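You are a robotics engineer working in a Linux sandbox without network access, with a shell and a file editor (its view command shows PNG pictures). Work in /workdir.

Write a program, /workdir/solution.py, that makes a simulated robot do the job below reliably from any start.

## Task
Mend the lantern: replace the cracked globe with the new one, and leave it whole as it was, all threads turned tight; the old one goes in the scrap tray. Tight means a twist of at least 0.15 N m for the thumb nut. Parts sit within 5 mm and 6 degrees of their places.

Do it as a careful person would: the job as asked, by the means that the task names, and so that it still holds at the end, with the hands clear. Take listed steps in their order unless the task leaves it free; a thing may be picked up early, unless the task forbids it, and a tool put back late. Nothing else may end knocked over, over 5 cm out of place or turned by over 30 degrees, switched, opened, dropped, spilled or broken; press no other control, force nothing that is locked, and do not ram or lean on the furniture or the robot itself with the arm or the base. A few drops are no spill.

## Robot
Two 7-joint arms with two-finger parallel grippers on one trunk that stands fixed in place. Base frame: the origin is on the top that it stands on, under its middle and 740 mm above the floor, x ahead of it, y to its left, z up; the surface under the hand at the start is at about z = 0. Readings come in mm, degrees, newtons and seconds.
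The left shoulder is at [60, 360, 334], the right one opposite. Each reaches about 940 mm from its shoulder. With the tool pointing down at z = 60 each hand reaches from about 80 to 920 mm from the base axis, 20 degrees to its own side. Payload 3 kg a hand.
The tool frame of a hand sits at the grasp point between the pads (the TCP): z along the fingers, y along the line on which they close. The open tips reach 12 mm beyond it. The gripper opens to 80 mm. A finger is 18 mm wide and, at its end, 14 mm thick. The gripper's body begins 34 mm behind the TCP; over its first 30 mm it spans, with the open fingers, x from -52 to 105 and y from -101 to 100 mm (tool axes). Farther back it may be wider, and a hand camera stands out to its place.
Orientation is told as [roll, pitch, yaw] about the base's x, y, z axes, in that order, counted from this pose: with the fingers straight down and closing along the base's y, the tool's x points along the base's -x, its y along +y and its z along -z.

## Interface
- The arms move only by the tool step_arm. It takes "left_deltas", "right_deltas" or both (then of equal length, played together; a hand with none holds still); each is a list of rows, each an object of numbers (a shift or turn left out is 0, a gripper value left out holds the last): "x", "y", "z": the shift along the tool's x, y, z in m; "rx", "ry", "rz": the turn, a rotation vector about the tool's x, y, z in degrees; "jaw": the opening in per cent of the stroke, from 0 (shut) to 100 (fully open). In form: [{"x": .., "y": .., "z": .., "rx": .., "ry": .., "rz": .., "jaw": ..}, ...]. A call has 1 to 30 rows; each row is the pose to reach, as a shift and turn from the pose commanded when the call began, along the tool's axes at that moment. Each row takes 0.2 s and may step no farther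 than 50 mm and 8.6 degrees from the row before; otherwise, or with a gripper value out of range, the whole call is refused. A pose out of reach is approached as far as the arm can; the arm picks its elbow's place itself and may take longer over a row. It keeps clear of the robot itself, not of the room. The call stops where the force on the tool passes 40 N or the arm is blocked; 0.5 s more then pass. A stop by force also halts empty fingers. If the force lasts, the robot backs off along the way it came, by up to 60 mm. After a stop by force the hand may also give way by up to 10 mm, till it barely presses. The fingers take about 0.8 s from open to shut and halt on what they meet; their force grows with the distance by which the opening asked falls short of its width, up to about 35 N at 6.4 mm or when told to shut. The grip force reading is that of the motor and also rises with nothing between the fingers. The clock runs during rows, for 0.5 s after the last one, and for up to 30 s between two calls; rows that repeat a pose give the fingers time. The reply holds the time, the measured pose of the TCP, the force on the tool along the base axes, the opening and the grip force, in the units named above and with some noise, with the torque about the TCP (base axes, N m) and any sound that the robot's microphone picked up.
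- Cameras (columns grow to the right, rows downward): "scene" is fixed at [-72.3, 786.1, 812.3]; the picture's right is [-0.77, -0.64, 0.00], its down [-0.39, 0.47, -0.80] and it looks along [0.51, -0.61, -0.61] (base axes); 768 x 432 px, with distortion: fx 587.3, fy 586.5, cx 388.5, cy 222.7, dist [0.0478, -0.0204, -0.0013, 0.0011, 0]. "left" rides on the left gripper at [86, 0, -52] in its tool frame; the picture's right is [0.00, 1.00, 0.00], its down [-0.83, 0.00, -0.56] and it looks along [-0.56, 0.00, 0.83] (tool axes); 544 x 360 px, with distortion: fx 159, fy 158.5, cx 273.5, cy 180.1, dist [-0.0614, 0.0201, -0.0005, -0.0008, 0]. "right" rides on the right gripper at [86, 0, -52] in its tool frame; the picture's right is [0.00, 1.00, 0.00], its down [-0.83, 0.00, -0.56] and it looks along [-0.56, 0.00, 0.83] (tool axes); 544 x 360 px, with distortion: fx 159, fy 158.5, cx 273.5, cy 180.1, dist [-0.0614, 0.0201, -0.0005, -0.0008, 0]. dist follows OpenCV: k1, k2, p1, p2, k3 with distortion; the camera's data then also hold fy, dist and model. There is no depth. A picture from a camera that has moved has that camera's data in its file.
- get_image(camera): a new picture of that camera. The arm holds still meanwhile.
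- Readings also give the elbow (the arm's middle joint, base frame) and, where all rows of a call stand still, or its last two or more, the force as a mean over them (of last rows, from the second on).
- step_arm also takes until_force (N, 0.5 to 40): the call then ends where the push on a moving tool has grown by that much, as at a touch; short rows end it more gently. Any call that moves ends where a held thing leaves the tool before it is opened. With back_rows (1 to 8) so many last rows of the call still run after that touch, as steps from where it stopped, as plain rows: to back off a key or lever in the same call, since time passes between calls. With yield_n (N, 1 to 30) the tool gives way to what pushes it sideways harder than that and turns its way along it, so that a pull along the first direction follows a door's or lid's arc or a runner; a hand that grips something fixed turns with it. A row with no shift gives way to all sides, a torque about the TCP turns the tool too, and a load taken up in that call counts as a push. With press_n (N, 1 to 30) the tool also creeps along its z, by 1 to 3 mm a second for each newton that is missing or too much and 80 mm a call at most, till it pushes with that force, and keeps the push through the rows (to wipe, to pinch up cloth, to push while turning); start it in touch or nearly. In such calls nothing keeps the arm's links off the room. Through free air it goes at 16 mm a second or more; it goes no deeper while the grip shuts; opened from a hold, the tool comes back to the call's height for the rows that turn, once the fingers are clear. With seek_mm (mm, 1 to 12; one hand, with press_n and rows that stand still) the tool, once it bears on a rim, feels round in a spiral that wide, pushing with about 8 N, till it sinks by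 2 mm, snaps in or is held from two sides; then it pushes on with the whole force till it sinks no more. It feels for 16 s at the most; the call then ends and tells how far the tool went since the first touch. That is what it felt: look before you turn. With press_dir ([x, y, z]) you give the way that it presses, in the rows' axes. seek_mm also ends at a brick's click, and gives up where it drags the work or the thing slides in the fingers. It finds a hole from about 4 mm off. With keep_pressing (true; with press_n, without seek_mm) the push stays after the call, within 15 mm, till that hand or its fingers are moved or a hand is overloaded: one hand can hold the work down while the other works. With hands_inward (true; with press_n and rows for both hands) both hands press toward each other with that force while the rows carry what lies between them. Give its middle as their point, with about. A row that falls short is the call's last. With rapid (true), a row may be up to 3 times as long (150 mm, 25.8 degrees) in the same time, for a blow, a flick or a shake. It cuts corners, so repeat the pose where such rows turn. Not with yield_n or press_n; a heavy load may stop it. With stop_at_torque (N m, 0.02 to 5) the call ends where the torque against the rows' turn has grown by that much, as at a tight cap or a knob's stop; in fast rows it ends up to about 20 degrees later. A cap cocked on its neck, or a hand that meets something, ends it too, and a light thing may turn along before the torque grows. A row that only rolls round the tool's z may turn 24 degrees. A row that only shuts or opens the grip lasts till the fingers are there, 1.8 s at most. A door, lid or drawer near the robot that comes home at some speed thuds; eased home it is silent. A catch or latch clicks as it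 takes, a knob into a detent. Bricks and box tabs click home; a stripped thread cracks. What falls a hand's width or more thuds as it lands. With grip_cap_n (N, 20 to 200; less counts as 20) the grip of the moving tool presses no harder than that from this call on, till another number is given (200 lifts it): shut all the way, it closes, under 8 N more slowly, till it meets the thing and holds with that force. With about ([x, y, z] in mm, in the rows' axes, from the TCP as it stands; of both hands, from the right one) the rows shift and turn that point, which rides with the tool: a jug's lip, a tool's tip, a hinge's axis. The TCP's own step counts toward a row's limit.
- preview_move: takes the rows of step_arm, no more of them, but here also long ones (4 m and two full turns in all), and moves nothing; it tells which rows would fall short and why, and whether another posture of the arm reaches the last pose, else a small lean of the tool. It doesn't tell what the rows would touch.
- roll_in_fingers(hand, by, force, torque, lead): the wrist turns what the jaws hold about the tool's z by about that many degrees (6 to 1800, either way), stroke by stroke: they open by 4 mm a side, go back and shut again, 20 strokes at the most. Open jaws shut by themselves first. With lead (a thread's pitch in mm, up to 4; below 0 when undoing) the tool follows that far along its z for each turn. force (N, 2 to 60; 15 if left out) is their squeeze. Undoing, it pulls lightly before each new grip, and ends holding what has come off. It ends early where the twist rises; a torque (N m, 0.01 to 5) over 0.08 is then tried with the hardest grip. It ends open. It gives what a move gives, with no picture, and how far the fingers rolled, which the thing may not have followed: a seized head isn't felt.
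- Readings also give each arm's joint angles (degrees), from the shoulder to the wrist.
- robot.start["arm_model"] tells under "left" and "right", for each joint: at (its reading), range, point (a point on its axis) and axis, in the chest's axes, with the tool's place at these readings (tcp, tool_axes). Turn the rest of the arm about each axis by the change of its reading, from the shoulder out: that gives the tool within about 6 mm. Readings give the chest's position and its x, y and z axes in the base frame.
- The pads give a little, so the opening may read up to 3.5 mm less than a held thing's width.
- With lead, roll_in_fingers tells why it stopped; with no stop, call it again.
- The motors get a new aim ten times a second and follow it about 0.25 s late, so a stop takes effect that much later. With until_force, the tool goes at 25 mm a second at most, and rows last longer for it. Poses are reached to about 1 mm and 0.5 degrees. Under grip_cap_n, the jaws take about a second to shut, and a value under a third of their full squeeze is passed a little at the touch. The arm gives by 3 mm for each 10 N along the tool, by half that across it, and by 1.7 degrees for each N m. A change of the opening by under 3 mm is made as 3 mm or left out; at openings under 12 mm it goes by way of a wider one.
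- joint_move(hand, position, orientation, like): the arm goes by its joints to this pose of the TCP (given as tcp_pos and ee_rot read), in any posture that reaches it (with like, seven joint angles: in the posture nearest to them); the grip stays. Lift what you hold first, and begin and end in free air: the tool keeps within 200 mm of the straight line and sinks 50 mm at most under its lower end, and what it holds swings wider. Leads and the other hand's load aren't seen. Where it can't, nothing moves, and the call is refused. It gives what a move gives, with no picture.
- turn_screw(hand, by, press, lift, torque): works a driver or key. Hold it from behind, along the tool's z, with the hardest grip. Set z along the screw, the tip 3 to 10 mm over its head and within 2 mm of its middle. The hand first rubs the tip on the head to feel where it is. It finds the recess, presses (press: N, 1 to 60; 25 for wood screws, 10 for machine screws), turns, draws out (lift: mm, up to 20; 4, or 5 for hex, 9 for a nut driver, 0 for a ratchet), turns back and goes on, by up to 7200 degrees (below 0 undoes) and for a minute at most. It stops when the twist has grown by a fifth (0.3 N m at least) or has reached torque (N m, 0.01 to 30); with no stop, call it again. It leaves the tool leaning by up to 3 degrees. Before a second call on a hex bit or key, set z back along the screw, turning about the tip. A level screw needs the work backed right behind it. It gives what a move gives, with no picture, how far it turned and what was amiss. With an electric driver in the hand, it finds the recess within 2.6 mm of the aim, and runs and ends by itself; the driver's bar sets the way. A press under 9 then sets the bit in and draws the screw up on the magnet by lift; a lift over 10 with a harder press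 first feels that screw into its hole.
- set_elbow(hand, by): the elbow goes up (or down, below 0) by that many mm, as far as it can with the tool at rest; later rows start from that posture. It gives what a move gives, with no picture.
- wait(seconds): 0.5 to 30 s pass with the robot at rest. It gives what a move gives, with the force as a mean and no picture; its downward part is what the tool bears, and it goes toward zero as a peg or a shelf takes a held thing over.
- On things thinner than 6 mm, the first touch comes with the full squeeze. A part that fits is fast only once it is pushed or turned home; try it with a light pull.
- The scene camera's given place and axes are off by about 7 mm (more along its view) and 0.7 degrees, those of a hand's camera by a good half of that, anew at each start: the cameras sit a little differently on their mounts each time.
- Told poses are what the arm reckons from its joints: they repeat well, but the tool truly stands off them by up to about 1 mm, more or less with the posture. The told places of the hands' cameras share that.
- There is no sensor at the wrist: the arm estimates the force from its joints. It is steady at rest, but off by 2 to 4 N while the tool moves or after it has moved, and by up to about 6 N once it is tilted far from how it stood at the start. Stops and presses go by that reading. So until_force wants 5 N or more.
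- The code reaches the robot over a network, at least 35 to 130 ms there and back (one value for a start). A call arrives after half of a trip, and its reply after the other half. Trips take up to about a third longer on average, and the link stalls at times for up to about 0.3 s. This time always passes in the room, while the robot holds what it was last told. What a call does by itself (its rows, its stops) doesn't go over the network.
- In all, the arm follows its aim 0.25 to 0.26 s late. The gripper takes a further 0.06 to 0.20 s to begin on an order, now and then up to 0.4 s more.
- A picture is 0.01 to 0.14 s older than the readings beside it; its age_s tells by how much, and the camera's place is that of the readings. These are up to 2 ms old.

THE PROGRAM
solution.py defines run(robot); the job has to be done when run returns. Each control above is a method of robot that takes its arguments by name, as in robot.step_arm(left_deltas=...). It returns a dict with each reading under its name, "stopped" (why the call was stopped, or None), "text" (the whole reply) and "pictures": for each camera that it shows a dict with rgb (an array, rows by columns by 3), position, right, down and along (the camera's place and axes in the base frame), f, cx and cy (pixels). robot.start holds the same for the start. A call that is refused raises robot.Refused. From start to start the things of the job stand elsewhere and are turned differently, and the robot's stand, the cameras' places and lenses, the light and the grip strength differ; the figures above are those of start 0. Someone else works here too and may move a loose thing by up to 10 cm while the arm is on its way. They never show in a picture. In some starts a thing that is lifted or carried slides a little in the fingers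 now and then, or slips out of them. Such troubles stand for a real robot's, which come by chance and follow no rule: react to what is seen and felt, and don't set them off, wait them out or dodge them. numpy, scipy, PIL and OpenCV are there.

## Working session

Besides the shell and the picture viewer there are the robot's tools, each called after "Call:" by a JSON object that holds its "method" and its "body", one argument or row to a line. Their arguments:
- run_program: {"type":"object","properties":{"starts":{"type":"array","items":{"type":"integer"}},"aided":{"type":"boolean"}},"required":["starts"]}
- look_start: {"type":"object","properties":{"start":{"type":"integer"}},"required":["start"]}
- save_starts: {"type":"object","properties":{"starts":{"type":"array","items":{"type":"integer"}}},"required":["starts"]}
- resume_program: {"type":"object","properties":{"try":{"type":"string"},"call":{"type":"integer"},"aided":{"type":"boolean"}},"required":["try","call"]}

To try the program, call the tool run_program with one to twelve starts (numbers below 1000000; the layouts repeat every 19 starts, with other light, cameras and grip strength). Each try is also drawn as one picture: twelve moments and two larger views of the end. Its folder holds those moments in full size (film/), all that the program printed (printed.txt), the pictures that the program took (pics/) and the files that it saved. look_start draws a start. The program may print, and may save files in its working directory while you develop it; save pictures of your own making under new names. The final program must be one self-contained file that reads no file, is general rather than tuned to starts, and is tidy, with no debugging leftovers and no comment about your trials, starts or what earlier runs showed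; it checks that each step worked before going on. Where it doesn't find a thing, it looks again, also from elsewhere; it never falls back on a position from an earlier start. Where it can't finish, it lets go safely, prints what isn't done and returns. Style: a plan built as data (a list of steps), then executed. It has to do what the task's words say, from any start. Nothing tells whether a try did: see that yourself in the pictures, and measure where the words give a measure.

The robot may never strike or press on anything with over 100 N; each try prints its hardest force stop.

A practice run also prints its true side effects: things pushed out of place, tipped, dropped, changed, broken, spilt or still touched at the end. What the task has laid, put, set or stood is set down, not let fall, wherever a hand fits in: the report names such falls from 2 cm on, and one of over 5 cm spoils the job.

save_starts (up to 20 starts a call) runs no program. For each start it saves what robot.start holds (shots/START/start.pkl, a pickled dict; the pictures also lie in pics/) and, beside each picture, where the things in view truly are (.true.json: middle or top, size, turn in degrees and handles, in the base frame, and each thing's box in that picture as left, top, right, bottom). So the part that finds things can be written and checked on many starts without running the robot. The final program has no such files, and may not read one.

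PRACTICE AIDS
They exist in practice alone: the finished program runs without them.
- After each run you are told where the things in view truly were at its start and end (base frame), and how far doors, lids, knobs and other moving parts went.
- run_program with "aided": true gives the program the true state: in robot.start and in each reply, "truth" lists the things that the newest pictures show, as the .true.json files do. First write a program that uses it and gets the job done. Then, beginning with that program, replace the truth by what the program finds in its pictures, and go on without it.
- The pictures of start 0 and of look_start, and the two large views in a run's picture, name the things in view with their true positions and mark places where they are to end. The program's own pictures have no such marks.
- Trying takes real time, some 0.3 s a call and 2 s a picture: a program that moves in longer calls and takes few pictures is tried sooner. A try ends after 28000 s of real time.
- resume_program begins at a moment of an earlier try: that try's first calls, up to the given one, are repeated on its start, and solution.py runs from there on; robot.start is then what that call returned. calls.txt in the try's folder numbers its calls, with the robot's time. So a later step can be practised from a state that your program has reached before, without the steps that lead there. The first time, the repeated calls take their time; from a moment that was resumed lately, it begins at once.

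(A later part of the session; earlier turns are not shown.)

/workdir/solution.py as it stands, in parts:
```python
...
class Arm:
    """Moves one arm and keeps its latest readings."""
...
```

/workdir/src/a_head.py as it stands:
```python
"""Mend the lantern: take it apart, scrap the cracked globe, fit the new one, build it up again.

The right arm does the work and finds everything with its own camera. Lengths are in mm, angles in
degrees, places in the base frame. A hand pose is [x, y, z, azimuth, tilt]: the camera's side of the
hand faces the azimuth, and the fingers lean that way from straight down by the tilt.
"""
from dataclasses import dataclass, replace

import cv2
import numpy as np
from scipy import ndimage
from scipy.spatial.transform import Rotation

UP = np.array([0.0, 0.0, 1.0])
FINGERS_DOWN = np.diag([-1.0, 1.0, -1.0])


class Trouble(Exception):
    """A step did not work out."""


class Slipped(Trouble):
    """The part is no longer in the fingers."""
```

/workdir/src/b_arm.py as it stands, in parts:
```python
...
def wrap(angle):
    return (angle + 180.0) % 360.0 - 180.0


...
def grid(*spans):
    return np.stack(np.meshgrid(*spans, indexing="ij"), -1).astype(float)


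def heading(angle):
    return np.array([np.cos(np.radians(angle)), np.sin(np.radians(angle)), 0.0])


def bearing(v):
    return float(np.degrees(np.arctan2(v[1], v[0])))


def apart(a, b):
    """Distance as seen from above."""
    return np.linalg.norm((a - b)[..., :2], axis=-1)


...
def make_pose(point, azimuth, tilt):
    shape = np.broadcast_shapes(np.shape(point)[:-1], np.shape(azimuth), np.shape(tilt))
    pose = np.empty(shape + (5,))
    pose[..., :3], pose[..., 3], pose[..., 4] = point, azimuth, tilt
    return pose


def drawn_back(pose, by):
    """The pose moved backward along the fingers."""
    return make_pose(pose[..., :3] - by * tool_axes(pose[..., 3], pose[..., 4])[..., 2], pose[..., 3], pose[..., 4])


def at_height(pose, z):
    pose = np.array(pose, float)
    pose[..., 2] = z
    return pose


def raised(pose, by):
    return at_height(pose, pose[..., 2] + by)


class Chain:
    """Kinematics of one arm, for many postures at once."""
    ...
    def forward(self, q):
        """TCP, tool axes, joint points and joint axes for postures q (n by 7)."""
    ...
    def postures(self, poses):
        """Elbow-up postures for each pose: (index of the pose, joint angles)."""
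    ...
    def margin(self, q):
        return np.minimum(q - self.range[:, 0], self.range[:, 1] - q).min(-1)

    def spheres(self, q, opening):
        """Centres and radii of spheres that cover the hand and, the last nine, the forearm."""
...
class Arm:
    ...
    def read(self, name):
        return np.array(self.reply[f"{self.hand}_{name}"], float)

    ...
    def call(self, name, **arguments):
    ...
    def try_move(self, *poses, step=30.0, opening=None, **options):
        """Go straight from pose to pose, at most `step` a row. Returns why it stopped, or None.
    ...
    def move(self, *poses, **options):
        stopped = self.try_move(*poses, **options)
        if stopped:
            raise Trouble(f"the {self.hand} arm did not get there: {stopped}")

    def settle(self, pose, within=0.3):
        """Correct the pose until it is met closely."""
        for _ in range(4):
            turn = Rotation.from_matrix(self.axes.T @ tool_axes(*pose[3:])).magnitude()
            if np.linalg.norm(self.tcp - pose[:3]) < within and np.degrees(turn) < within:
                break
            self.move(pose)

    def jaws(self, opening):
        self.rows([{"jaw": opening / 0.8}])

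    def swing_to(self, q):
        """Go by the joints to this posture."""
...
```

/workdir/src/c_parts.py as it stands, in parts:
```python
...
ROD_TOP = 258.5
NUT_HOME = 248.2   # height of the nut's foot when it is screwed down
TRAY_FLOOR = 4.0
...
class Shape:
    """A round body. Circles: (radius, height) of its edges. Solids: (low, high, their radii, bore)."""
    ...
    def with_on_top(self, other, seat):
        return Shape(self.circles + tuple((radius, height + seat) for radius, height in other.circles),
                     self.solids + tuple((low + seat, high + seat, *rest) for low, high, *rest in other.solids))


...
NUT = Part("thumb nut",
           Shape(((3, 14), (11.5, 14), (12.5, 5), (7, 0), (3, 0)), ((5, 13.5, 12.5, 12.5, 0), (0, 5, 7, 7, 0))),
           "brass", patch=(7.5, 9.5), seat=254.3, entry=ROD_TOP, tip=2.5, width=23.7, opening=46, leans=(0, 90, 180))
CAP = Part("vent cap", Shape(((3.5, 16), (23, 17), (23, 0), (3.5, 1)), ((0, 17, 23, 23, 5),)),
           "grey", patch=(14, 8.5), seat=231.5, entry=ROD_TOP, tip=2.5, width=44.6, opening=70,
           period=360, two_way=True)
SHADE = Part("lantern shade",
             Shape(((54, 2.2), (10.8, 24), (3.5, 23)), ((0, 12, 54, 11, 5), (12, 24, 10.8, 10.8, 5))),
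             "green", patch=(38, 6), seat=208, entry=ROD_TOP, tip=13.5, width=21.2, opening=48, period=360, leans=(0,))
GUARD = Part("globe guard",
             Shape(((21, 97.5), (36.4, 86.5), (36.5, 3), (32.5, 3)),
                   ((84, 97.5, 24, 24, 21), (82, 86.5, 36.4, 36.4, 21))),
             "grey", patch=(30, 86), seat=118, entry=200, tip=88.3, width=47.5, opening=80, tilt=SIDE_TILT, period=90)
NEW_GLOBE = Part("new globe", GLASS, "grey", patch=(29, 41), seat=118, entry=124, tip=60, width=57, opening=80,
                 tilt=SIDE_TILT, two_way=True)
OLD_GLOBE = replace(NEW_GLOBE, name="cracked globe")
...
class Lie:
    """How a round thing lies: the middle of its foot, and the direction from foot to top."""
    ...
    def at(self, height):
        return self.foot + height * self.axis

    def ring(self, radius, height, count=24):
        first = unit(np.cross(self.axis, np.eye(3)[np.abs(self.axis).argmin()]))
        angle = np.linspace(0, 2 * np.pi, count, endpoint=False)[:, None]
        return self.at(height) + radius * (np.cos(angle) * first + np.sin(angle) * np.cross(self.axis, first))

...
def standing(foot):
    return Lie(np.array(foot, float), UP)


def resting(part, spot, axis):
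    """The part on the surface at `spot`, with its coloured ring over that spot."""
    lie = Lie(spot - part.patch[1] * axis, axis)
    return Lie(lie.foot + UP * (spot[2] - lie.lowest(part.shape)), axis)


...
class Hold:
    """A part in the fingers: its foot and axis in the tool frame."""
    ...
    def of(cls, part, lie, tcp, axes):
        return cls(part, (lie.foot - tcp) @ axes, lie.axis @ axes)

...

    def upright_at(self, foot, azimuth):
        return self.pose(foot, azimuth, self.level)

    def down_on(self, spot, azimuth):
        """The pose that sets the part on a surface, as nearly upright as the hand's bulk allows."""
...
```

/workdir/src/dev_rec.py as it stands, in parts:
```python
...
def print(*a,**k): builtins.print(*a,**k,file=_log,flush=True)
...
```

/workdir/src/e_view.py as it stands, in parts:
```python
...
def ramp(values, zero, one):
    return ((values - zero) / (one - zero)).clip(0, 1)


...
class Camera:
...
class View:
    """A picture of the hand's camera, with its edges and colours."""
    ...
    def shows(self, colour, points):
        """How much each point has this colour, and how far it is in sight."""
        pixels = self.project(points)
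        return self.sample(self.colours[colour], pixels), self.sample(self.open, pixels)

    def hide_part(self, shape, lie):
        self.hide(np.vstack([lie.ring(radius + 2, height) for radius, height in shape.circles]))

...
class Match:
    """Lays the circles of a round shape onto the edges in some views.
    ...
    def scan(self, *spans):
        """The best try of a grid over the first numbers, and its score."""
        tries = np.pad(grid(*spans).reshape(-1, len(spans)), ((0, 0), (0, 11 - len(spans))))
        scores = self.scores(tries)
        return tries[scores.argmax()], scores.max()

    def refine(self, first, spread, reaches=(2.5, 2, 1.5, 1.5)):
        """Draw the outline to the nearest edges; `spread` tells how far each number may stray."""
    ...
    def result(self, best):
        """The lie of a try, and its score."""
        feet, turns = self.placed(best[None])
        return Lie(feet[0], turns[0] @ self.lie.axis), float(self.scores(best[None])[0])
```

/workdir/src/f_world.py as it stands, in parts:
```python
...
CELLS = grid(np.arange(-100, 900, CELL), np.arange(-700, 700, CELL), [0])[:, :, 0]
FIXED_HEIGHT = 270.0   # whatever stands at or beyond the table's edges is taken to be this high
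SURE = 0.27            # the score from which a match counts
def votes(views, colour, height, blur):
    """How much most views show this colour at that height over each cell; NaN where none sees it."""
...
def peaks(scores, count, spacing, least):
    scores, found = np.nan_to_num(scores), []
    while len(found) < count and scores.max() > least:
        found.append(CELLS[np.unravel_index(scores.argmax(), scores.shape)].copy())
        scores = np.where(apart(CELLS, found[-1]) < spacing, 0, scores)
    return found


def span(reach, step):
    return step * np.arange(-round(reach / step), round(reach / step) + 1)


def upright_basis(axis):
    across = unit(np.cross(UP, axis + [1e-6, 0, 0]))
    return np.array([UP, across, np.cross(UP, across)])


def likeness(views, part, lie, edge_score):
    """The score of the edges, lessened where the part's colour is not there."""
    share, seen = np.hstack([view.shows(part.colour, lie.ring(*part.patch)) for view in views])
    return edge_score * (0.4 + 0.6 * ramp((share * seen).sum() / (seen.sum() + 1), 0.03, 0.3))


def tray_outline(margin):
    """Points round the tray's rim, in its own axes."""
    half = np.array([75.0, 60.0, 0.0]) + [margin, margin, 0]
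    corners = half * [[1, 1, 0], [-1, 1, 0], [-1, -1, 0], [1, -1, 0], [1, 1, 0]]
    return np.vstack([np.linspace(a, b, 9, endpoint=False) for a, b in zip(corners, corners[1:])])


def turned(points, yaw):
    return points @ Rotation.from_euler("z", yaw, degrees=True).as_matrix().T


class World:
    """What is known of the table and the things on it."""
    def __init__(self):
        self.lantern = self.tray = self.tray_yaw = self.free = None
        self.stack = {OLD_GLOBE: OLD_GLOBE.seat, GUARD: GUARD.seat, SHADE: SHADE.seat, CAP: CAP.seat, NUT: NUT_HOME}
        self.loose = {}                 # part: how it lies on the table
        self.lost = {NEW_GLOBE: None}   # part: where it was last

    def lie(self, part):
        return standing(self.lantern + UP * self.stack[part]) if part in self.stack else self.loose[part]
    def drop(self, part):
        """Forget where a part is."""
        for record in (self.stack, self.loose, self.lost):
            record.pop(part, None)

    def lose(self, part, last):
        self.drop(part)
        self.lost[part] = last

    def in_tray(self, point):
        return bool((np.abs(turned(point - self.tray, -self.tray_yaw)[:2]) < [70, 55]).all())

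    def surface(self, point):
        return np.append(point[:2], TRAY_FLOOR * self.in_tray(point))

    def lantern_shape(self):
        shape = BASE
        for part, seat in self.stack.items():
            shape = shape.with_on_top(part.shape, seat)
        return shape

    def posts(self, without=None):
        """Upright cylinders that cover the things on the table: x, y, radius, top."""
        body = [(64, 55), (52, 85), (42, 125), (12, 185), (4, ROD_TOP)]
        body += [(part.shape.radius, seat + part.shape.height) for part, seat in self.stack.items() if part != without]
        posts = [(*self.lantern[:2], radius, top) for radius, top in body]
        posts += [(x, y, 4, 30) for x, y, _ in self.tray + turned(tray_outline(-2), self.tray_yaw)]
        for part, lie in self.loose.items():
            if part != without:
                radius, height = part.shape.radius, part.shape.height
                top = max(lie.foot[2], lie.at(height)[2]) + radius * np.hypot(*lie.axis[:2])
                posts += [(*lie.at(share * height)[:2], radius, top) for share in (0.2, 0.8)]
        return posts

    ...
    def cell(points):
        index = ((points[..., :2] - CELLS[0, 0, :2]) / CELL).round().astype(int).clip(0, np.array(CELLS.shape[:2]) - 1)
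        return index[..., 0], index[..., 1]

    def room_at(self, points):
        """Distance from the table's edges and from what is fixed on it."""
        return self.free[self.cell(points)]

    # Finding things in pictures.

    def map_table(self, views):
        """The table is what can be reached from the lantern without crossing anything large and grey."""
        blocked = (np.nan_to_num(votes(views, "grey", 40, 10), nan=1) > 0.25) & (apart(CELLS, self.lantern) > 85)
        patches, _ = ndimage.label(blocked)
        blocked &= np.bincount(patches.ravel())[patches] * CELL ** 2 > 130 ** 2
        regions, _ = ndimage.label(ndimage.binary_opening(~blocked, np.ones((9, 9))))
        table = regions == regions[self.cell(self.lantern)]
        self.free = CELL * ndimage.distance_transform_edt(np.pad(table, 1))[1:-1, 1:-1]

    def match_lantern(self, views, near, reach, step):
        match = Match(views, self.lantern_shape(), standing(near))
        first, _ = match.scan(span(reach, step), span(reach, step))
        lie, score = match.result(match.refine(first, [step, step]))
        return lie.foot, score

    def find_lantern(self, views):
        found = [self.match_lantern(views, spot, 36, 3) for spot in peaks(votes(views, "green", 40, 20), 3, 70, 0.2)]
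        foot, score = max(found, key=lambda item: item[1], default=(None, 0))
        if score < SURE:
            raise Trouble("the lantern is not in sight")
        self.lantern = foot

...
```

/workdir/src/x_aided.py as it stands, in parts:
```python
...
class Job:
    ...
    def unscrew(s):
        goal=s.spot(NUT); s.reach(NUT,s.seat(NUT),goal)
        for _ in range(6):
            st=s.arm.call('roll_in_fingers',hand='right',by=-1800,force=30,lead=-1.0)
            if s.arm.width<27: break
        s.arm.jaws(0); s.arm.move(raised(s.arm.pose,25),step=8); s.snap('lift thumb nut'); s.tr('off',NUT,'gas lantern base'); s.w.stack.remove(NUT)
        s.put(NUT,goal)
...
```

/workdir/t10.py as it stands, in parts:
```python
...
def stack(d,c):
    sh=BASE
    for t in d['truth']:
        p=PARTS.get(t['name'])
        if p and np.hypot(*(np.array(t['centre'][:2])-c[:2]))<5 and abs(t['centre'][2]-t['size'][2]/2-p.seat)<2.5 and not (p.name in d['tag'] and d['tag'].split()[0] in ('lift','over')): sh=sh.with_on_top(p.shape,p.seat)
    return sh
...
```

View /workdir/tmp/m.png

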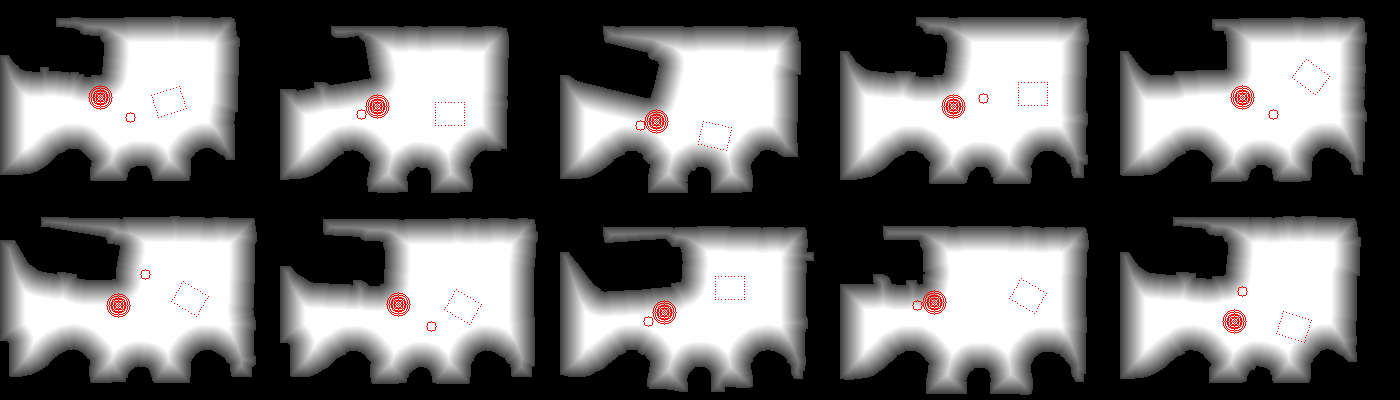

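```bash
cd /workdir; cp src/d_plan.py tmp/d_plan_old.py; cat > src/d_plan.py <<'E'


# ---------------------------------------------------------------- routes

TRAVEL_HEIGHT = 400.0
BACK_OFF = 70.0
AZIMUTHS = np.arange(0.0, 360.0, 15.0)
# Upright cylinders that belong to the robot: x, y, radius, top. The first is the working arm's own base.
OWN_POSTS = [(60, -360, 90, 420), (0, 0, 50, 130), (60, 0, 30, 125), (-25, 0, 30, 300), (-65, 0, 30, 500),
             (-110, 0, 35, 900), (60, 360, 95, 140), (60, 360, 60, 720), (10, 305, 50, 390), (110, 415, 50, 390)]
AMPLE = np.repeat([30.0, 12.0, 40.0], [len(Chain.HAND), 4, 9])   # gaps for the hand, the fingers and the forearm
GOOD_ROOM, LEAST_ROOM = 0.3, -0.1


@dataclass(frozen=True)
class Route:
    """Poses to go through. Its room to joint limits and to what stands about is 1 if ample, 0 if none."""
    way: np.ndarray = None
    posture: np.ndarray = None   # joint angles at the first pose
    room: float = -np.inf
    merit: float = -np.inf
    hold: Hold = None
    goal: np.ndarray = None


def best_route(routes):
    return max(routes, key=lambda route: route.merit, default=Route())


def on_lantern(foot):
    return foot[..., 2] > 100


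def free_lift(foot):
    """How far a part has to rise from here before it may go sideways."""
    return np.where(on_lantern(foot), ROD_TOP + 18 - foot[..., 2], 105.0)


def outside(across, above):
    """Distance from a cylinder, given those from its side and its top; below 0 inside."""
    return np.hypot(across.clip(0), above.clip(0)) + np.maximum(across, above).clip(max=0)


class Routes:
    """Finds ways for the arm."""

    def __init__(self, chain, world):
        self.chain, self.world = chain, world

    def clearance(self, q, part, hold, working):
        """Room round the arm and what it holds. A hand that is `working` on the lantern may come near it."""
        world = self.world
        centres, radii = self.chain.spheres(q, part.opening if part else 80.0)
        heights, forearm = centres[..., 2], np.arange(len(radii)) >= len(radii) - 9
        gaps = np.minimum(outside(world.room_at(centres), heights - FIXED_HEIGHT), world.wall - centres[..., 0])
        gaps[:, forearm] = np.minimum(gaps, heights)[:, forearm]
        room = ((gaps - radii) / AMPLE).min(1)
        if hold:
            tcp, tool, _, _ = self.chain.forward(q)
            foot = tcp + tool @ hold.foot
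            room = np.minimum(room, outside(world.room_at(foot) - part.shape.radius, foot[:, 2] - FIXED_HEIGHT) / 15)
        lowest = min((heights - radii).min(), foot[:, 2].min() if hold else np.inf)
        for index, (x, y, radius, top) in enumerate(OWN_POSTS + world.posts(without=part)):
            if top < lowest - 40:
                continue
            post = np.array([x, y, 0])
            gaps = outside(apart(centres, post) - radius, heights - top) - radii
            gaps /= AMPLE if top > 45 else AMPLE.clip(max=15)
            if index == 0:
                gaps[:, forearm] = 1
            elif apart(post, world.lantern) < 1:
                gaps[working[:, None] & ~forearm] = 1
            room = np.minimum(room, gaps.min(1))
            if hold:
                gap = outside(apart(foot, post) - radius - part.shape.radius, foot[:, 2] - top)
                room = np.minimum(room, gap / 15)
        return room

    def follow(self, q, ways, part=None, hold=None, working=False):
        """Follow ways (n by k by 5) from postures q. Returns room, degrees of joint travel, last postures."""
        room, travel, working = np.ones(len(q)), np.zeros(len(q)), np.broadcast_to(working, len(q))
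        for a, b in zip(ways.transpose(1, 0, 2)[:-1], ways.transpose(1, 0, 2)[1:]):
            count = int(np.ceil(max(np.linalg.norm((b - a)[:, :3], axis=1).max() / 45,
                                    np.abs(b - a)[:, 3:].max() / 14, 1)))
            for k in range(1, count + 1):
                new, miss = self.chain.reach(q, a + (b - a) * k / count, 3)
                travel += np.abs(new - q).max(1)
                q = new
                room = np.minimum.reduce([room, (self.chain.margin(q) - 4) / 22 - 2 * (miss > 4), (q[:, 3] - 32) / 20,
                                          self.clearance(q, part, hold, working)])
        return room, travel, q

    def posture(self, pose, now):
        """A posture for a pose in free air, not far from the present one."""
        _, q = self.chain.postures(pose[None])
        if not len(q):
            raise Trouble("a lookout is out of reach")
        return q[(self.chain.margin(q).clip(max=25) * 8 - np.abs(q[:, 2]) - np.abs(q - now).max(1) / 3).argmax()]

    def circuit(self, spot, stations):
        """The best way down over a spot and through stations (height, turn), with the fingers down."""
        ways = np.stack([make_pose(spot + UP * height, AZIMUTHS + turn, 0.0)
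                         for height, turn in [(TRAVEL_HEIGHT, 0), *stations]], 1)
        index, q = self.chain.postures(ways[:, 0])
        if not len(q):
            return Route()
        room, travel, _ = self.follow(q, ways[index])
        merit = room - (travel + np.abs(q[:, 2])) / 1000
        return best_route(map(Route, ways[index], q, room, merit))

    def carries(self, hold, q, starts, goals, turn):
        """Ways on from lifted poses to set the part down at one of the goals, best turned by `turn`.

        Returns for each the index of its start, the way, the goal, its room and its cost.
        """
        part = hold.part
        keeps_turn = bool(part.period) and turn is not None and on_lantern(goals[0])
        turns = np.arange(-360.0, 361.0, 30.0) + (wrap(turn) if keeps_turn else 0)
        index, choice, by, bend = grid(range(len(q)), range(len(goals)), turns[np.abs(turns) <= 270],
                                       [0.6, 1.0]).reshape(-1, 4).T
        index, goal = index.astype(int), np.array(goals)[choice.astype(int)]
        first = starts[index]
        down = hold.down_on(goal, first[:, 3] + by)
        over, back = raised(down, free_lift(goal)), drawn_back(down, BACK_OFF)
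        share = np.where(first[:, 2] > over[:, 2], bend, 1 - bend)[:, None]
        via = at_height(first + share * (over - first), np.maximum(first[:, 2], over[:, 2]))
        ways = np.stack([first, via, over, down, back, at_height(back, TRAVEL_HEIGHT)], 1)
        room, travel, last = self.follow(q[index], ways[:, :3], part, hold)
        room_on, travel_on, _ = self.follow(last, ways[:, 2:], part, working=on_lantern(goal))
        cost = (travel + travel_on / 4) / 1000 + 0.06 * bend + 0.15 * choice + np.abs(down[:, 4] - hold.level) / 25
        if keeps_turn:
            cost += 0.9 * (np.abs(wrap((by - turn) * 360 / part.period)) > 1)
        return index, ways, goal, np.minimum(room, room_on), cost

    def carry(self, hold, q, start, goals, turn):
        """The best way on with a part in the hand."""
        _, ways, goal, room, cost = self.carries(hold, q[None], start[None], goals, turn)
        best = (room - cost - 10 * (room < LEAST_ROOM)).argmax()
        return Route(ways[best], q, room[best], room[best] - cost[best], hold, goal[best])

    def fetch(self, part, lie, azimuths, tilt, goals, turn=None):
        """The best way to a part, from one of the azimuths, that also leads on to one of the goals."""
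        hold = Hold.planned(part, lie, azimuths[0], tilt)
        grasp = hold.pose(lie.foot, azimuths, tilt)
        near = drawn_back(grasp, BACK_OFF)
        ways = np.stack([at_height(near, TRAVEL_HEIGHT), near, grasp, raised(grasp, free_lift(lie.foot))], 1)
        index, q = self.chain.postures(ways[:, 0])
        if not len(q):
            return Route()
        ways = ways[index]
        room, travel, last = self.follow(q, ways, part, working=on_lantern(lie.foot))
        cost = (travel / 4 + np.abs(q[:, 2])) / 1000
        keep = np.argsort(cost - room)[:30 // len(goals)]
        index, _, goal, room_on, cost_on = self.carries(hold, last[keep], ways[keep, -1], goals, turn)
        index = keep[index]
        room = np.minimum(room[index], room_on)
        merit = room - cost[index] - cost_on - 10 * (room < LEAST_ROOM)
        best = merit.argmax()
        return Route(ways[index[best]], q[index[best]], room[best], merit[best], hold, goal[best])

    def rescue(self, part, lie):
        """The best way to take a part that is tipped or hemmed in, so as to stand it on a free spot."""
        if abs(lie.axis[2]) > 0.98:
            grips = [(AZIMUTHS, tilt) for tilt in (-25.0, 0.0, 25.0, 45.0)]
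        else:
            grips = [(np.array([bearing(lie.axis) + side]), tilt) for side in (0, 180) for tilt in range(-25, 46, 10)]
        goals = self.parking(part)[:2]
        return best_route(self.fetch(part, lie, azimuths, tilt, goals) for azimuths, tilt in grips)

    def parking(self, part):
        """Free spots for a part, within easy reach and near the lantern."""
        world = self.world
        posts = world.posts(without=part) + [(*world.tray[:2], 40, 90)]
        posts += [(*last[:2], 100, other.shape.height) for other, last in world.lost.items() if last is not None]
        gap = world.free - 110
        for x, y, radius, top in posts:
            gap = np.minimum(gap, apart(CELLS, np.array([x, y, 0])) - radius - (110 if top > 45 else 45))
        stretch = np.abs(apart(CELLS, self.chain.shoulder) - 500)
        faults = 4 * (part.shape.radius - gap).clip(0) + 2 * (stretch - 120).clip(0) + apart(CELLS, world.lantern)
        return peaks(1 / (1 + faults), 3, 100, 0)
E
cat > src/g_job.py <<'E'


# ---------------------------------------------------------------- the job

IDLE_POSTURE = np.array([42.0, 0, -95, 105, 0, 75, 0])   # the left arm, out of the way
LOOKOUTS = np.array([[350, -60, 480, 180, 25], [330, -270, 430, 190, 25], [620, -330, 430, 260, 25],
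                     [600, -10, 430, 100, 25], [320, 150, 430, 170, 25]], float)
LOOKOUT_SHIFTS = [[0, 0, 0, 0, 0], [-30, 30, 0, 15, 0], [10, -40, 0, -15, 0]]
ROUND_THE_LANTERN = [(330, 0), (290, 90), (330, 180)]
FEELING_ROUND = [np.zeros(3)] + [radius * heading(angle + 36 * radius) for radius in (1.25, 2.5) for angle in (0, 180, 90, 270)]
TIGHT = 0.25   # N m; the task asks for 0.15 at least
TRIES = 8


class Job:
    def __init__(self, robot):
        self.robot = robot
        self.arm = Arm(robot, "right")
        self.camera = Camera(np.zeros(6))
        self.world = World()
        self.routes = Routes(self.arm.chain, self.world)
        self.shifts = cycle(LOOKOUT_SHIFTS)
        self.hold = None
        # How far a part is turned from how it sat on the lantern; while it is held, less the hand's azimuth.
        self.turns = dict.fromkeys(self.world.stack, 0.0)

    # The steps of the plan.

    def make_room(self):
        Arm(self.robot, "left").swing_to(IDLE_POSTURE)

    def look_round(self):
        """Find everything afresh."""
        world, shift = self.world, next(self.shifts)
        views = [self.look_from(pose + shift) for pose in LOOKOUTS]
        world.find_lantern(views)
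        world.find_tray(views)
        if not self.camera.mount.any():
            world.map_table(views)
            self.calibrate(views)
            world.find_tray(views)
            world.map_table(views)
        for view in views:
            world.note_missing(view)
            view.hide_part(world.lantern_shape(), standing(world.lantern))
        for part in list(world.lost):
            self.search(part, views)

    def set_aside(self, part):
        self.bring(part, lambda: self.routes.parking(part))

    def scrap(self, part):
        self.bring(part, lambda: [self.world.tray + UP * TRAY_FLOOR])

    def fit(self, part):
        self.bring(part, lambda: [self.world.lantern + UP * part.seat])

    def tighten(self, part):
        world = self.world
        if part not in world.stack:
            self.fit(part)
        self.glance()
        self.reach(self.routes.fetch(part, world.lie(part), AZIMUTHS, part.tilt, [world.lie(part).foot]))
        tight = self.roll("torque asked for", by=1800, lead=1.0, torque=TIGHT)
        self.back_off(part)
        self.find_on_lantern(part, [self.look()])
        if not tight or world.stack[part] > NUT_HOME + 1.5:
            self.fit(part)
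            raise Trouble("it did not run down tight")

    def look_it_over(self):
        world = self.world
        self.look_round()
        if not world.in_tray(world.lie(OLD_GLOBE).at(OLD_GLOBE.patch[1])):
            self.scrap(OLD_GLOBE)
        self.rise()

    # Looking.

    def look(self):
        return View(self.robot.get_image(camera=self.arm.hand)["pictures"][self.arm.hand], self.arm, self.camera)

    def look_from(self, pose):
        self.travel(self.routes.posture(pose, self.arm.joints))
        return self.look()

    def look_over(self, spot, *circuits):
        """Views of a spot from the first of the circuits that has room."""
        for stations in circuits:
            route = self.routes.circuit(spot, stations)
            if route.room > GOOD_ROOM:
                self.travel(route.posture)
                views = []
                for pose in route.way[1:]:
                    self.arm.move(pose, step=40, opening=80)
                    views.append(self.look())
                return views
        raise Trouble("there is no room for a close look")

    def calibrate(self, views):
        """Find the camera's true place on the hand: all views then agree on where the lantern stands."""
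        world = self.world
        match = Match(views + self.look_over(world.lantern, ROUND_THE_LANTERN), world.lantern_shape(),
                      standing(world.lantern))
        best = match.refine(np.zeros(11), [5, 5, 0, 0, 0, 4, 4, 4, 0.5, 0.5, 0.5], (8, 6, 4, 3, 2, 1.5, 1.5))
        lie, score = match.result(best)
        if score < SURE:
            raise Trouble("the views of the lantern do not agree")
        world.lantern, self.camera.mount = lie.foot, best[5:]

    def glance(self):
        self.check(self.look_from(LOOKOUTS[0]))

    def check(self, view):
        gone = self.world.note_missing(view)
        if gone:
            raise Trouble(f"the {gone[0]} is not where it was")

    def search(self, part, views):
        world, last = self.world, self.world.lost[part]
        if last is not None and apart(last, world.lantern) < 80:
            with suppress(Trouble):
                return self.find_on_lantern(part, self.look_over(world.lantern, ROUND_THE_LANTERN))
        heights = [part.shape.height + 80, part.shape.height + 150, 330]
        for spot in world.likely_spots(views, part):
            with suppress(Trouble):
                close = self.look_over(spot, *[[(height, 0), (height, 90)] for height in heights])
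                return self.find_on_table(part, close, spot, any_axes(part))
        raise Trouble(f"the {part.name} is not in sight")

    def find_on_lantern(self, part, views):
        world = self.world
        world.follow_lantern(views)
        height, score = world.match_on_rod(views, part)
        world.lose(part, world.lantern)
        if score < SURE:
            raise Trouble(f"the {part.name} is not on the lantern")
        world.place(part, standing(world.lantern + UP * height))

    def find_on_table(self, part, views, near, axes):
        lie, score = self.world.match_lie(views, part, near, axes)
        self.world.lose(part, self.world.lost.get(part, near))
        if score < SURE:
            raise Trouble(f"the {part.name} is not where it should be")
        self.world.place(part, lie)

    def watch_hold(self):
        """See how the part sits in the fingers now. Returns the view, with the part blanked out."""
        arm, part, view = self.arm, self.hold.part, self.look()
        if abs(arm.width - part.width) > 4:
            raise Slipped("it is no longer in the fingers")
        lie, across = self.hold.lie(arm.tcp, arm.axes), arm.axes[:, 1]
        pivot = (arm.tcp - lie.foot) @ lie.axis
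        match = Match([view], Shape(()).with_on_top(part.shape, -pivot), Lie(lie.at(pivot), lie.axis),
                      np.array([across, np.cross(UP, across), UP]))
        kept, kept_score = match.result(match.refine(np.zeros(11), [0.2, 1, 1, 1]))
        first, _ = match.scan([0], span(9, 1.5), span(9, 1.5), span(20, 4))
        slid, slid_score = match.result(match.refine(first, [0.2, 1.5, 1.5, 3]))
        seen = slid if slid_score > kept_score + 0.02 else kept
        lie = Lie(seen.at(-pivot), seen.axis)
        self.hold = Hold.of(part, lie, arm.tcp, arm.axes)
        view.hide_part(part.shape, lie)
        return view

    # Handling.

    def rise(self):
        if self.arm.tcp[2] < TRAVEL_HEIGHT - 5:
            self.arm.move(at_height(self.arm.pose, TRAVEL_HEIGHT), step=45)

    def travel(self, posture):
        self.rise()
        if np.abs(posture - self.arm.joints).max() > 1:
            self.arm.swing_to(posture)

    def bring(self, part, goals):
        """Take a part to one of its goals. One that is tipped or hemmed in is first stood on a free spot."""
        self.glance()
        for _ in range(4):
            lie, usual = self.world.lie(part), Route()
            if lie.lean < 10:
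                usual = self.routes.fetch(part, lie, AZIMUTHS, part.tilt, goals(), self.turn_home(part))
            rescue = Route() if usual.room > GOOD_ROOM or on_lantern(lie.foot) else self.routes.rescue(part, lie)
            if rescue.room < usual.room + GOOD_ROOM:
                self.take(usual)
                return self.put(goals())
            self.take(rescue)
            self.put(self.routes.parking(part))
        raise Trouble(f"the {part.name} does not stand")

    def turn_home(self, part, azimuth=0.0):
        return -self.turns[part] - azimuth if part in self.turns else None

    def reach(self, route):
        """Bring the open fingers round a part, by where a close view shows it."""
        if route.room < LEAST_ROOM:
            raise Trouble("there is no room for the arm")
        arm, world, part = self.arm, self.world, route.hold.part
        _, near, grasp, _ = route.way
        planned = world.lie(part)
        self.travel(route.posture)
        self.check(self.look())
        arm.move(near, step=40, opening=part.opening)
        if part in world.stack:
            self.find_on_lantern(part, [self.look()])
        else:
            self.find_on_table(part, [self.look()], planned.at(part.patch[1]), [planned.axis])
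        lie = world.lie(part)
        if np.linalg.norm(lie.foot - planned.foot) > 15:
            raise Trouble(f"the {part.name} has moved")
        swing = wrap(bearing(lie.axis) - bearing(planned.axis)) if abs(lie.axis[2]) < 0.98 else 0.0
        grasp = route.hold.pose(lie.foot, grasp[3] + swing, grasp[4])
        arm.move(drawn_back(grasp, 40))
        if not arm.try_move(grasp, step=5, until_force=8):
            arm.settle(grasp)
        if np.linalg.norm(arm.tcp - grasp[:3]) > 3:
            raise Trouble(f"something is in the way to the {part.name}")

    def roll(self, outcome, **turning):
        """Turn the nut in the fingers until the arm reports the outcome."""
        for _ in range(6):
            stopped = self.arm.call("roll_in_fingers", hand=self.arm.hand, force=30, **turning)
            if stopped:
                return outcome in stopped
        return False

    def take(self, route):
        self.reach(route)
        arm, world, part = self.arm, self.world, route.hold.part
        foot = world.lie(part).foot
        if part == NUT and part in world.stack and not self.roll("come off", by=-1800, lead=-1.0):
            raise Trouble("the thumb nut does not come off")
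        arm.jaws(0)
        if abs(arm.width - part.width) > 3.5:
            raise Trouble(f"the fingers did not close on the {part.name}")
        grasp, self.hold = arm.pose, route.hold
        world.drop(part)
        if part in self.turns:
            self.turns[part] -= grasp[3]
        if arm.try_move(raised(grasp, free_lift(foot)), step=5, until_force=12):
            arm.try_move(grasp, step=3, until_force=6)
            self.release(foot)
            raise Trouble(f"the {part.name} does not come free")

    def put(self, goals):
        arm, world, part = self.arm, self.world, self.hold.part
        route = self.routes.carry(self.hold, arm.joints, arm.pose, goals, self.turn_home(part, arm.pose[3]))
        if route.room < LEAST_ROOM:
            raise Trouble(f"there is no room to carry the {part.name}")
        arm.move(*route.way[:3])
        view, goal, azimuth = self.watch_hold(), route.goal, route.way[3, 3]
        if on_lantern(goal):
            world.follow_lantern([view])
            self.slide_on(world.lantern + UP * goal[2], azimuth)
        else:
            if world.in_tray(goal):
                self.check(view)
            self.set_down(goal, azimuth)
        upright = self.hold.lie(arm.tcp, arm.axes).lean < 5
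        self.release(goal)
        self.back_off(part)
        if on_lantern(goal):
            self.find_on_lantern(part, [self.look()])
            if world.stack[part] > part.seat + 2.5:
                raise Trouble(f"the {part.name} does not sit down")
        else:
            self.find_on_table(part, [self.look()], goal, [UP] if upright else any_axes(part))

    def press_down(self, goal, azimuth, height=-8.0):
        """Lower the part toward that height over its goal until it bears. Returns how high it is then."""
        down = self.hold.down_on(goal, azimuth)
        self.arm.settle(at_height(down, self.arm.tcp[2]))
        for force in (6, 9):
            self.arm.try_move(raised(down, height), step=3 if height < 0 else 5, until_force=force)
            if self.arm.tcp[2] < down[2] + max(height, 0) + 2:
                break
        return self.arm.tcp[2] - down[2]

    def set_down(self, goal, azimuth):
        self.press_down(goal, azimuth, 15)
        self.watch_hold()
        if self.press_down(goal, azimuth) > 6:
            self.world.avoided.append(goal)
            raise Trouble(f"something is in the way under the {self.hold.part.name}")

    def slide_on(self, goal, azimuth):
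        """Lower the part onto the lantern; where it catches, try again a little to the side."""
        part = self.hold.part
        for offset in FEELING_ROUND:
            if abs(self.hold.level - part.tilt) > 12:
                raise Trouble(f"the {part.name} has turned in the fingers")
            if self.hold.lie(self.arm.tcp, self.arm.axes).foot[2] > part.entry + 25:
                self.press_down(goal, azimuth, part.entry + 12 - goal[2])
                self.watch_hold()
            if self.press_down(goal + offset, azimuth) < 2.1:
                return
            self.arm.move(raised(self.hold.down_on(goal + offset, azimuth), part.entry + 12 - goal[2]), step=8)
            self.watch_hold()
        raise Trouble(f"the {part.name} does not go on")

    def release(self, spot):
        part, self.hold = self.hold.part, None
        self.world.lose(part, spot)
        if part in self.turns:
            self.turns[part] += self.arm.pose[3]
        self.arm.jaws(part.opening)

    def back_off(self, part):
        self.arm.move(drawn_back(self.arm.pose, BACK_OFF), step=20, opening=part.opening)

    # When things go wrong.

    def free_hand(self):
        """Set aside what is held, and go up."""
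        if self.hold is None:
            self.arm.jaws(80)
        self.rise()
        if self.hold:
            self.put(self.routes.parking(self.hold.part))
            self.rise()

    def note_slip(self):
        if self.hold:
            self.turns.pop(self.hold.part, None)
            self.release(self.arm.tcp)
            self.arm.call("wait", seconds=3)

    def attempt(self, action, *parts):
        """Do one step; after any trouble, take stock and try again."""
        for count in range(TRIES):
            try:
                try:
                    if count:
                        self.free_hand()
                        self.look_round()
                    action(self, *parts)
                    return True
                except Slipped:
                    self.note_slip()
                    raise
            except Trouble as trouble:
                print(f"  trouble: {trouble}")
        return False

    def let_go(self):
        """Leave the hand empty and clear, as gently as can be."""
        with suppress(Trouble):
            self.free_hand()
        with suppress(Trouble):
            if self.hold:
                self.arm.try_move(at_height(self.arm.pose, 0), step=5, until_force=6)
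                self.release(self.arm.tcp)
            self.rise()


PLAN = [
    ("move the left arm out of the way", Job.make_room),
    ("find the lantern, the new globe and the scrap tray", Job.look_round),
    ("unscrew the thumb nut and set it aside", Job.set_aside, NUT),
    ("lift off the vent cap", Job.set_aside, CAP),
    ("lift off the shade", Job.set_aside, SHADE),
    ("lift off the globe guard", Job.set_aside, GUARD),
    ("put the cracked globe into the scrap tray", Job.scrap, OLD_GLOBE),
    ("fit the new globe", Job.fit, NEW_GLOBE),
    ("put the globe guard back", Job.fit, GUARD),
    ("put the shade back", Job.fit, SHADE),
    ("put the vent cap back", Job.fit, CAP),
    ("set the thumb nut on its thread", Job.fit, NUT),
    ("turn the thumb nut tight", Job.tighten, NUT),
    ("look the work over", Job.look_it_over),
]


def run(robot):
    job = Job(robot)
    for index, (title, *step) in enumerate(PLAN):
        print(title)
        if not job.attempt(*step):
            job.let_go()
            print("Not done:", "; ".join(title for title, *_ in PLAN[index:]))
            return
    print("The lantern is mended.")
E
python3 - <<'E'
s=open('/workdir/src/a_head.py').read()
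s=s.replace("from dataclasses import dataclass, replace\n","from contextlib import suppress\nfrom dataclasses import dataclass, replace\nfrom itertools import cycle\n")
open('/workdir/src/a_head.py','w').write(s)
s=open('/workdir/src/c_parts.py').read()
s=s.replace('''    def upright_at(self, foot, azimuth):
        return self.pose(foot, azimuth, self.level)

''','')
open('/workdir/src/c_parts.py','w').write(s)
s=open('/workdir/src/f_world.py').read()
s=s.replace("self.lantern = self.tray = self.tray_yaw = self.free = None","self.lantern = self.tray = self.tray_yaw = self.free = self.wall = None")
s=s.replace('''        self.lost = {NEW_GLOBE: None}   # part: where it was last
''','''        self.lost = {NEW_GLOBE: None}   # part: where it was last
        self.avoided = []               # spots where something was in the way
''')
s=s.replace('''    def in_tray(''','''    def place(self, part, lie):
        self.drop(part)
        if on_lantern(lie.foot):
            self.stack[part] = lie.foot[2]
        else:
            self.loose[part] = lie

    def in_tray(''')
s=s.replace('''        for part, lie in self.loose.items():
            if part != without:''','''        posts += [(x, y, 30, 30) for x, y, _ in self.avoided]
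        for part, lie in self.loose.items():
            if part != without:''')
s=s.replace('''np.pad(table, 1))[1:-1, 1:-1]
''','''np.pad(table, 1))[1:-1, 1:-1]
        self.wall = CELLS[self.free > 100, 0].max() + 100
''')
a=s.index("    def find_lantern"); 
s=s[:a]+'''    def note_lantern(self, foot, score):
        """Take a new sighting; one that agrees with those before is averaged with them."""
        if score < SURE:
            raise Trouble("the lantern is not in sight")
        agrees = self.lantern is not None and apart(foot, self.lantern) < 3
        self.lantern = self.lantern + 0.4 * (foot - self.lantern) if agrees else foot

    def find_lantern(self, views):
        found = [self.match_lantern(views, spot, 36, 3) for spot in peaks(votes(views, "green", 40, 20), 3, 70, 0.2)]
        self.note_lantern(*max(found, key=lambda item: item[1], default=(None, 0)))

    def follow_lantern(self, views):
        self.note_lantern(*self.match_lantern(views, self.lantern, 6, 1.5))

    def find_tray(self, views):
        outlines = np.stack([tray_outline(-8), tray_outline(8)]) + UP * 30
        found = []
        for start, yaw in product(peaks(votes(views, "red", 20, 30), 1, 1, 0.3), range(0, 180, 6)):
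            centres = start + grid(span(30, 5), span(30, 5), [0]).reshape(-1, 3)
            points = centres[:, None, None] + turned(outlines, yaw)
            red, seen = np.stack([view.shows("red", points) for view in views], 1)
            scores = ((red[:, :, 0] - red[:, :, 1]) * seen.min(2)).mean((0, 2))
            found.append((scores.max(), centres[scores.argmax()], yaw))
        score, *place = max(found, key=lambda item: item[0], default=(0,))
        if score < SURE:
            raise Trouble("the scrap tray is not in sight")
        self.tray, self.tray_yaw = place

    def likely_spots(self, views, part):
        """Places on the table that have the part's colour and belong to nothing else."""
        scores = votes(views, part.colour, min(part.patch[1], 60), part.shape.radius / 1.7)
        scores[(self.free < part.shape.radius) | (apart(CELLS, self.lantern) < 72)] = 0
        for other, lie in self.loose.items():
            if other.colour == part.colour:
                scores[apart(CELLS, lie.at(other.patch[1])) < other.shape.radius + 15] = 0
        if self.lost[part] is not None:
            scores /= 1 + apart(CELLS, self.lost[part]) / 600
        return peaks(scores, 4, 45, 0.04)

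    def match_lie(self, views, part, near, axes):
        """The best way for the part to rest on the table about `near`, and its score."""
        rough = []
        for axis in axes:
            match = Match(views, part.shape, resting(part, self.surface(near), axis), upright_basis(axis))
            rough.append((match, *match.scan([0], span(24, 2), span(24, 2))))
        found = []
        for match, first, _ in sorted(rough, key=lambda item: -item[2])[:5]:
            swing = 5 * (abs(match.lie.axis[2]) < 0.98)
            lie, score = match.result(match.refine(first, [0.2, 3, 3, swing], (3.5, 2.5, 2, 1.5)))
            found.append((lie, likeness(views, part, lie, score)))
        return max(found, key=lambda item: item[1])

    def match_on_rod(self, views, part):
        """The height at which the part best fits onto the rod, and the score."""
        found = []
        for height in np.arange(NUT_HOME if part == NUT else part.seat, part.seat + 6.5, 2):
            match = Match(views, part.shape, standing(self.lantern + UP * height), upright_basis(UP))
            lie, score = match.result(match.refine(np.zeros(11), [0.7, 0.7, 0.7]))
            found.append((float(lie.foot[2]), likeness(views, part, lie, score)))
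        return max(found, key=lambda item: item[1])

    def note_missing(self, view):
        """Names the things at whose places the view shows the bare table, and forgets where such parts are."""
        def bare(colour, points):
            (own, seen), (wood, _) = view.shows(colour, points), view.shows("wood", points)
            return (wood * seen * ramp(own, 0.25, 0.05)).mean()

        probes = [("lantern", "green", standing(self.lantern).ring(55, 40)),
                  ("scrap tray", "red", self.tray + turned(tray_outline(-10), self.tray_yaw) + UP * 20)]
        gone = [name for name, colour, points in probes if bare(colour, points) > 0.25]
        for part, lie in list(self.loose.items()):
            if bare(part.colour, lie.ring(*part.patch)) > 0.65:
                self.lose(part, lie.foot)
                gone.append(part.name)
        return gone
'''
s=s.replace('''def likeness(''','''def any_axes(part):
    """The directions that the axis of a resting part may have."""
    axes = [UP] + [-UP] * (180 in part.leans)
    if 90 in part.leans:
        axes += [heading(yaw) for yaw in np.arange(0, 180 if part.two_way else 360, 7.5 if part.tilt else 15)]
    return axes


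def on_lantern(foot):
    return foot[..., 2] > 100


def likeness(''')
open('/workdir/src/f_world.py','w').write(s)
s=open('/workdir/src/d_plan.py').read()
s=s.replace('''def on_lantern(foot):
    return foot[..., 2] > 100


''','')
open('/workdir/src/d_plan.py','w').write(s)
s=open('/workdir/src/a_head.py').read()
s=s.replace("import cycle","import cycle, product")
open('/workdir/src/a_head.py','w').write(s)
E
ls shots runs; ls runs/010_start101 | head -100; nproc
```

```text
runs:
002_start0
003_start0
004_start0
005_start0
006_start0
007_start0
008_start0
009_start0
009_start12
009_start17
010_start101
010_start102
010_start103
010_start104
010_start105
010_start106
010_start107
010_start108
010_start109
010_start110
010_start111
010_start112
011_start102
012_start105
013_start0
013_start1
013_start2
013_start3
013_start4
013_start5
013_start6
013_start7
013_start8
013_start9

shots:
0
1
10
11
12
13
14
15
16
17
18
2
3
4
5
6
7
8
9
calls.txt
film
film.png
log.txt
pics
printed.txt
snap_000_survey.pkl
snap_001_survey.pkl
snap_002_survey.pkl
snap_003_calib.pkl
snap_004_calib.pkl
snap_005_calib.pkl
snap_006_hover-thumb-nut.pkl
snap_007_near-thumb-nut.pkl
snap_008_at-thumb-nut.pkl
snap_009_lift-thumb-nut.pkl
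snap_010_over-thumb-nut.pkl
snap_011_low-thumb-nut.pkl
snap_012_down-thumb-nut.pkl
snap_013_left-thumb-nut.pkl
snap_014_hover-vent-cap.pkl
snap_015_near-vent-cap.pkl
snap_016_at-vent-cap.pkl
snap_017_grip-vent-cap.pkl
snap_018_lift-vent-cap.pkl
snap_019_over-vent-cap.pkl
snap_020_low-vent-cap.pkl
snap_021_down-vent-cap.pkl
snap_022_left-vent-cap.pkl
snap_023_hover-lantern-shade.pkl
snap_024_near-lantern-shade.pkl
snap_025_at-lantern-shade.pkl
snap_026_grip-lantern-shade.pkl
snap_027_lift-lantern-shade.pkl
snap_028_over-lantern-shade.pkl
snap_029_low-lantern-shade.pkl
snap_030_down-lantern-shade.pkl
snap_031_left-lantern-shade.pkl
snap_032_hover-globe-guard.pkl
snap_033_near-globe-guard.pkl
snap_034_at-globe-guard.pkl
snap_035_grip-globe-guard.pkl
snap_036_lift-globe-guard.pkl
snap_037_over-globe-guard.pkl
snap_038_low-globe-guard.pkl
snap_039_down-globe-guard.pkl
snap_040_left-globe-guard.pkl
snap_041_hover-cracked-globe.pkl
snap_042_near-cracked-globe.pkl
snap_043_at-cracked-globe.pkl
snap_044_grip-cracked-globe.pkl
snap_045_lift-cracked-globe.pkl
snap_046_over-cracked-globe.pkl
snap_047_low-cracked-globe.pkl
snap_048_down-cracked-globe.pkl
snap_049_left-cracked-globe.pkl
snap_050_hover-new-globe.pkl
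snap_051_near-new-globe.pkl
snap_052_at-new-globe.pkl
snap_053_grip-new-globe.pkl
snap_054_lift-new-globe.pkl
snap_055_over-new-globe.pkl
snap_056_down-new-globe.pkl
snap_057_left-new-globe.pkl
snap_058_hover-globe-guard.pkl
snap_059_near-globe-guard.pkl
snap_060_at-globe-guard.pkl
snap_061_grip-globe-guard.pkl
snap_062_lift-globe-guard.pkl
snap_063_over-globe-guard.pkl
snap_064_down-globe-guard.pkl
snap_065_left-globe-guard.pkl
snap_066_hover-lantern-shade.pkl
snap_067_near-lantern-shade.pkl
snap_068_at-lantern-shade.pkl
snap_069_grip-lantern-shade.pkl
snap_070_lift-lantern-shade.pkl
snap_071_over-lantern-shade.pkl
snap_072_stuck-lantern-shade.pkl
snap_073_down-lantern-shade.pkl
snap_074_left-lantern-shade.pkl
snap_075_hover-vent-cap.pkl
snap_076_near-vent-cap.pkl
snap_077_at-vent-cap.pkl
snap_078_grip-vent-cap.pkl
snap_079_lift-vent-cap.pkl
snap_080_over-vent-cap.pkl
snap_081_down-vent-cap.pkl
snap_082_left-vent-cap.pkl
snap_083_hover-thumb-nut.pkl
snap_084_near-thumb-nut.pkl
snap_085_at-thumb-nut.pkl
snap_086_grip-thumb-nut.pkl
snap_087_lift-thumb-nut.pkl
snap_088_over-thumb-nut.pkl
snap_089_stuck-thumb-nut.pkl
snap_090_down-thumb-nut.pkl
snap_091_roll.pkl
snap_092_roll.pkl
snap_093_roll.pkl
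2
```

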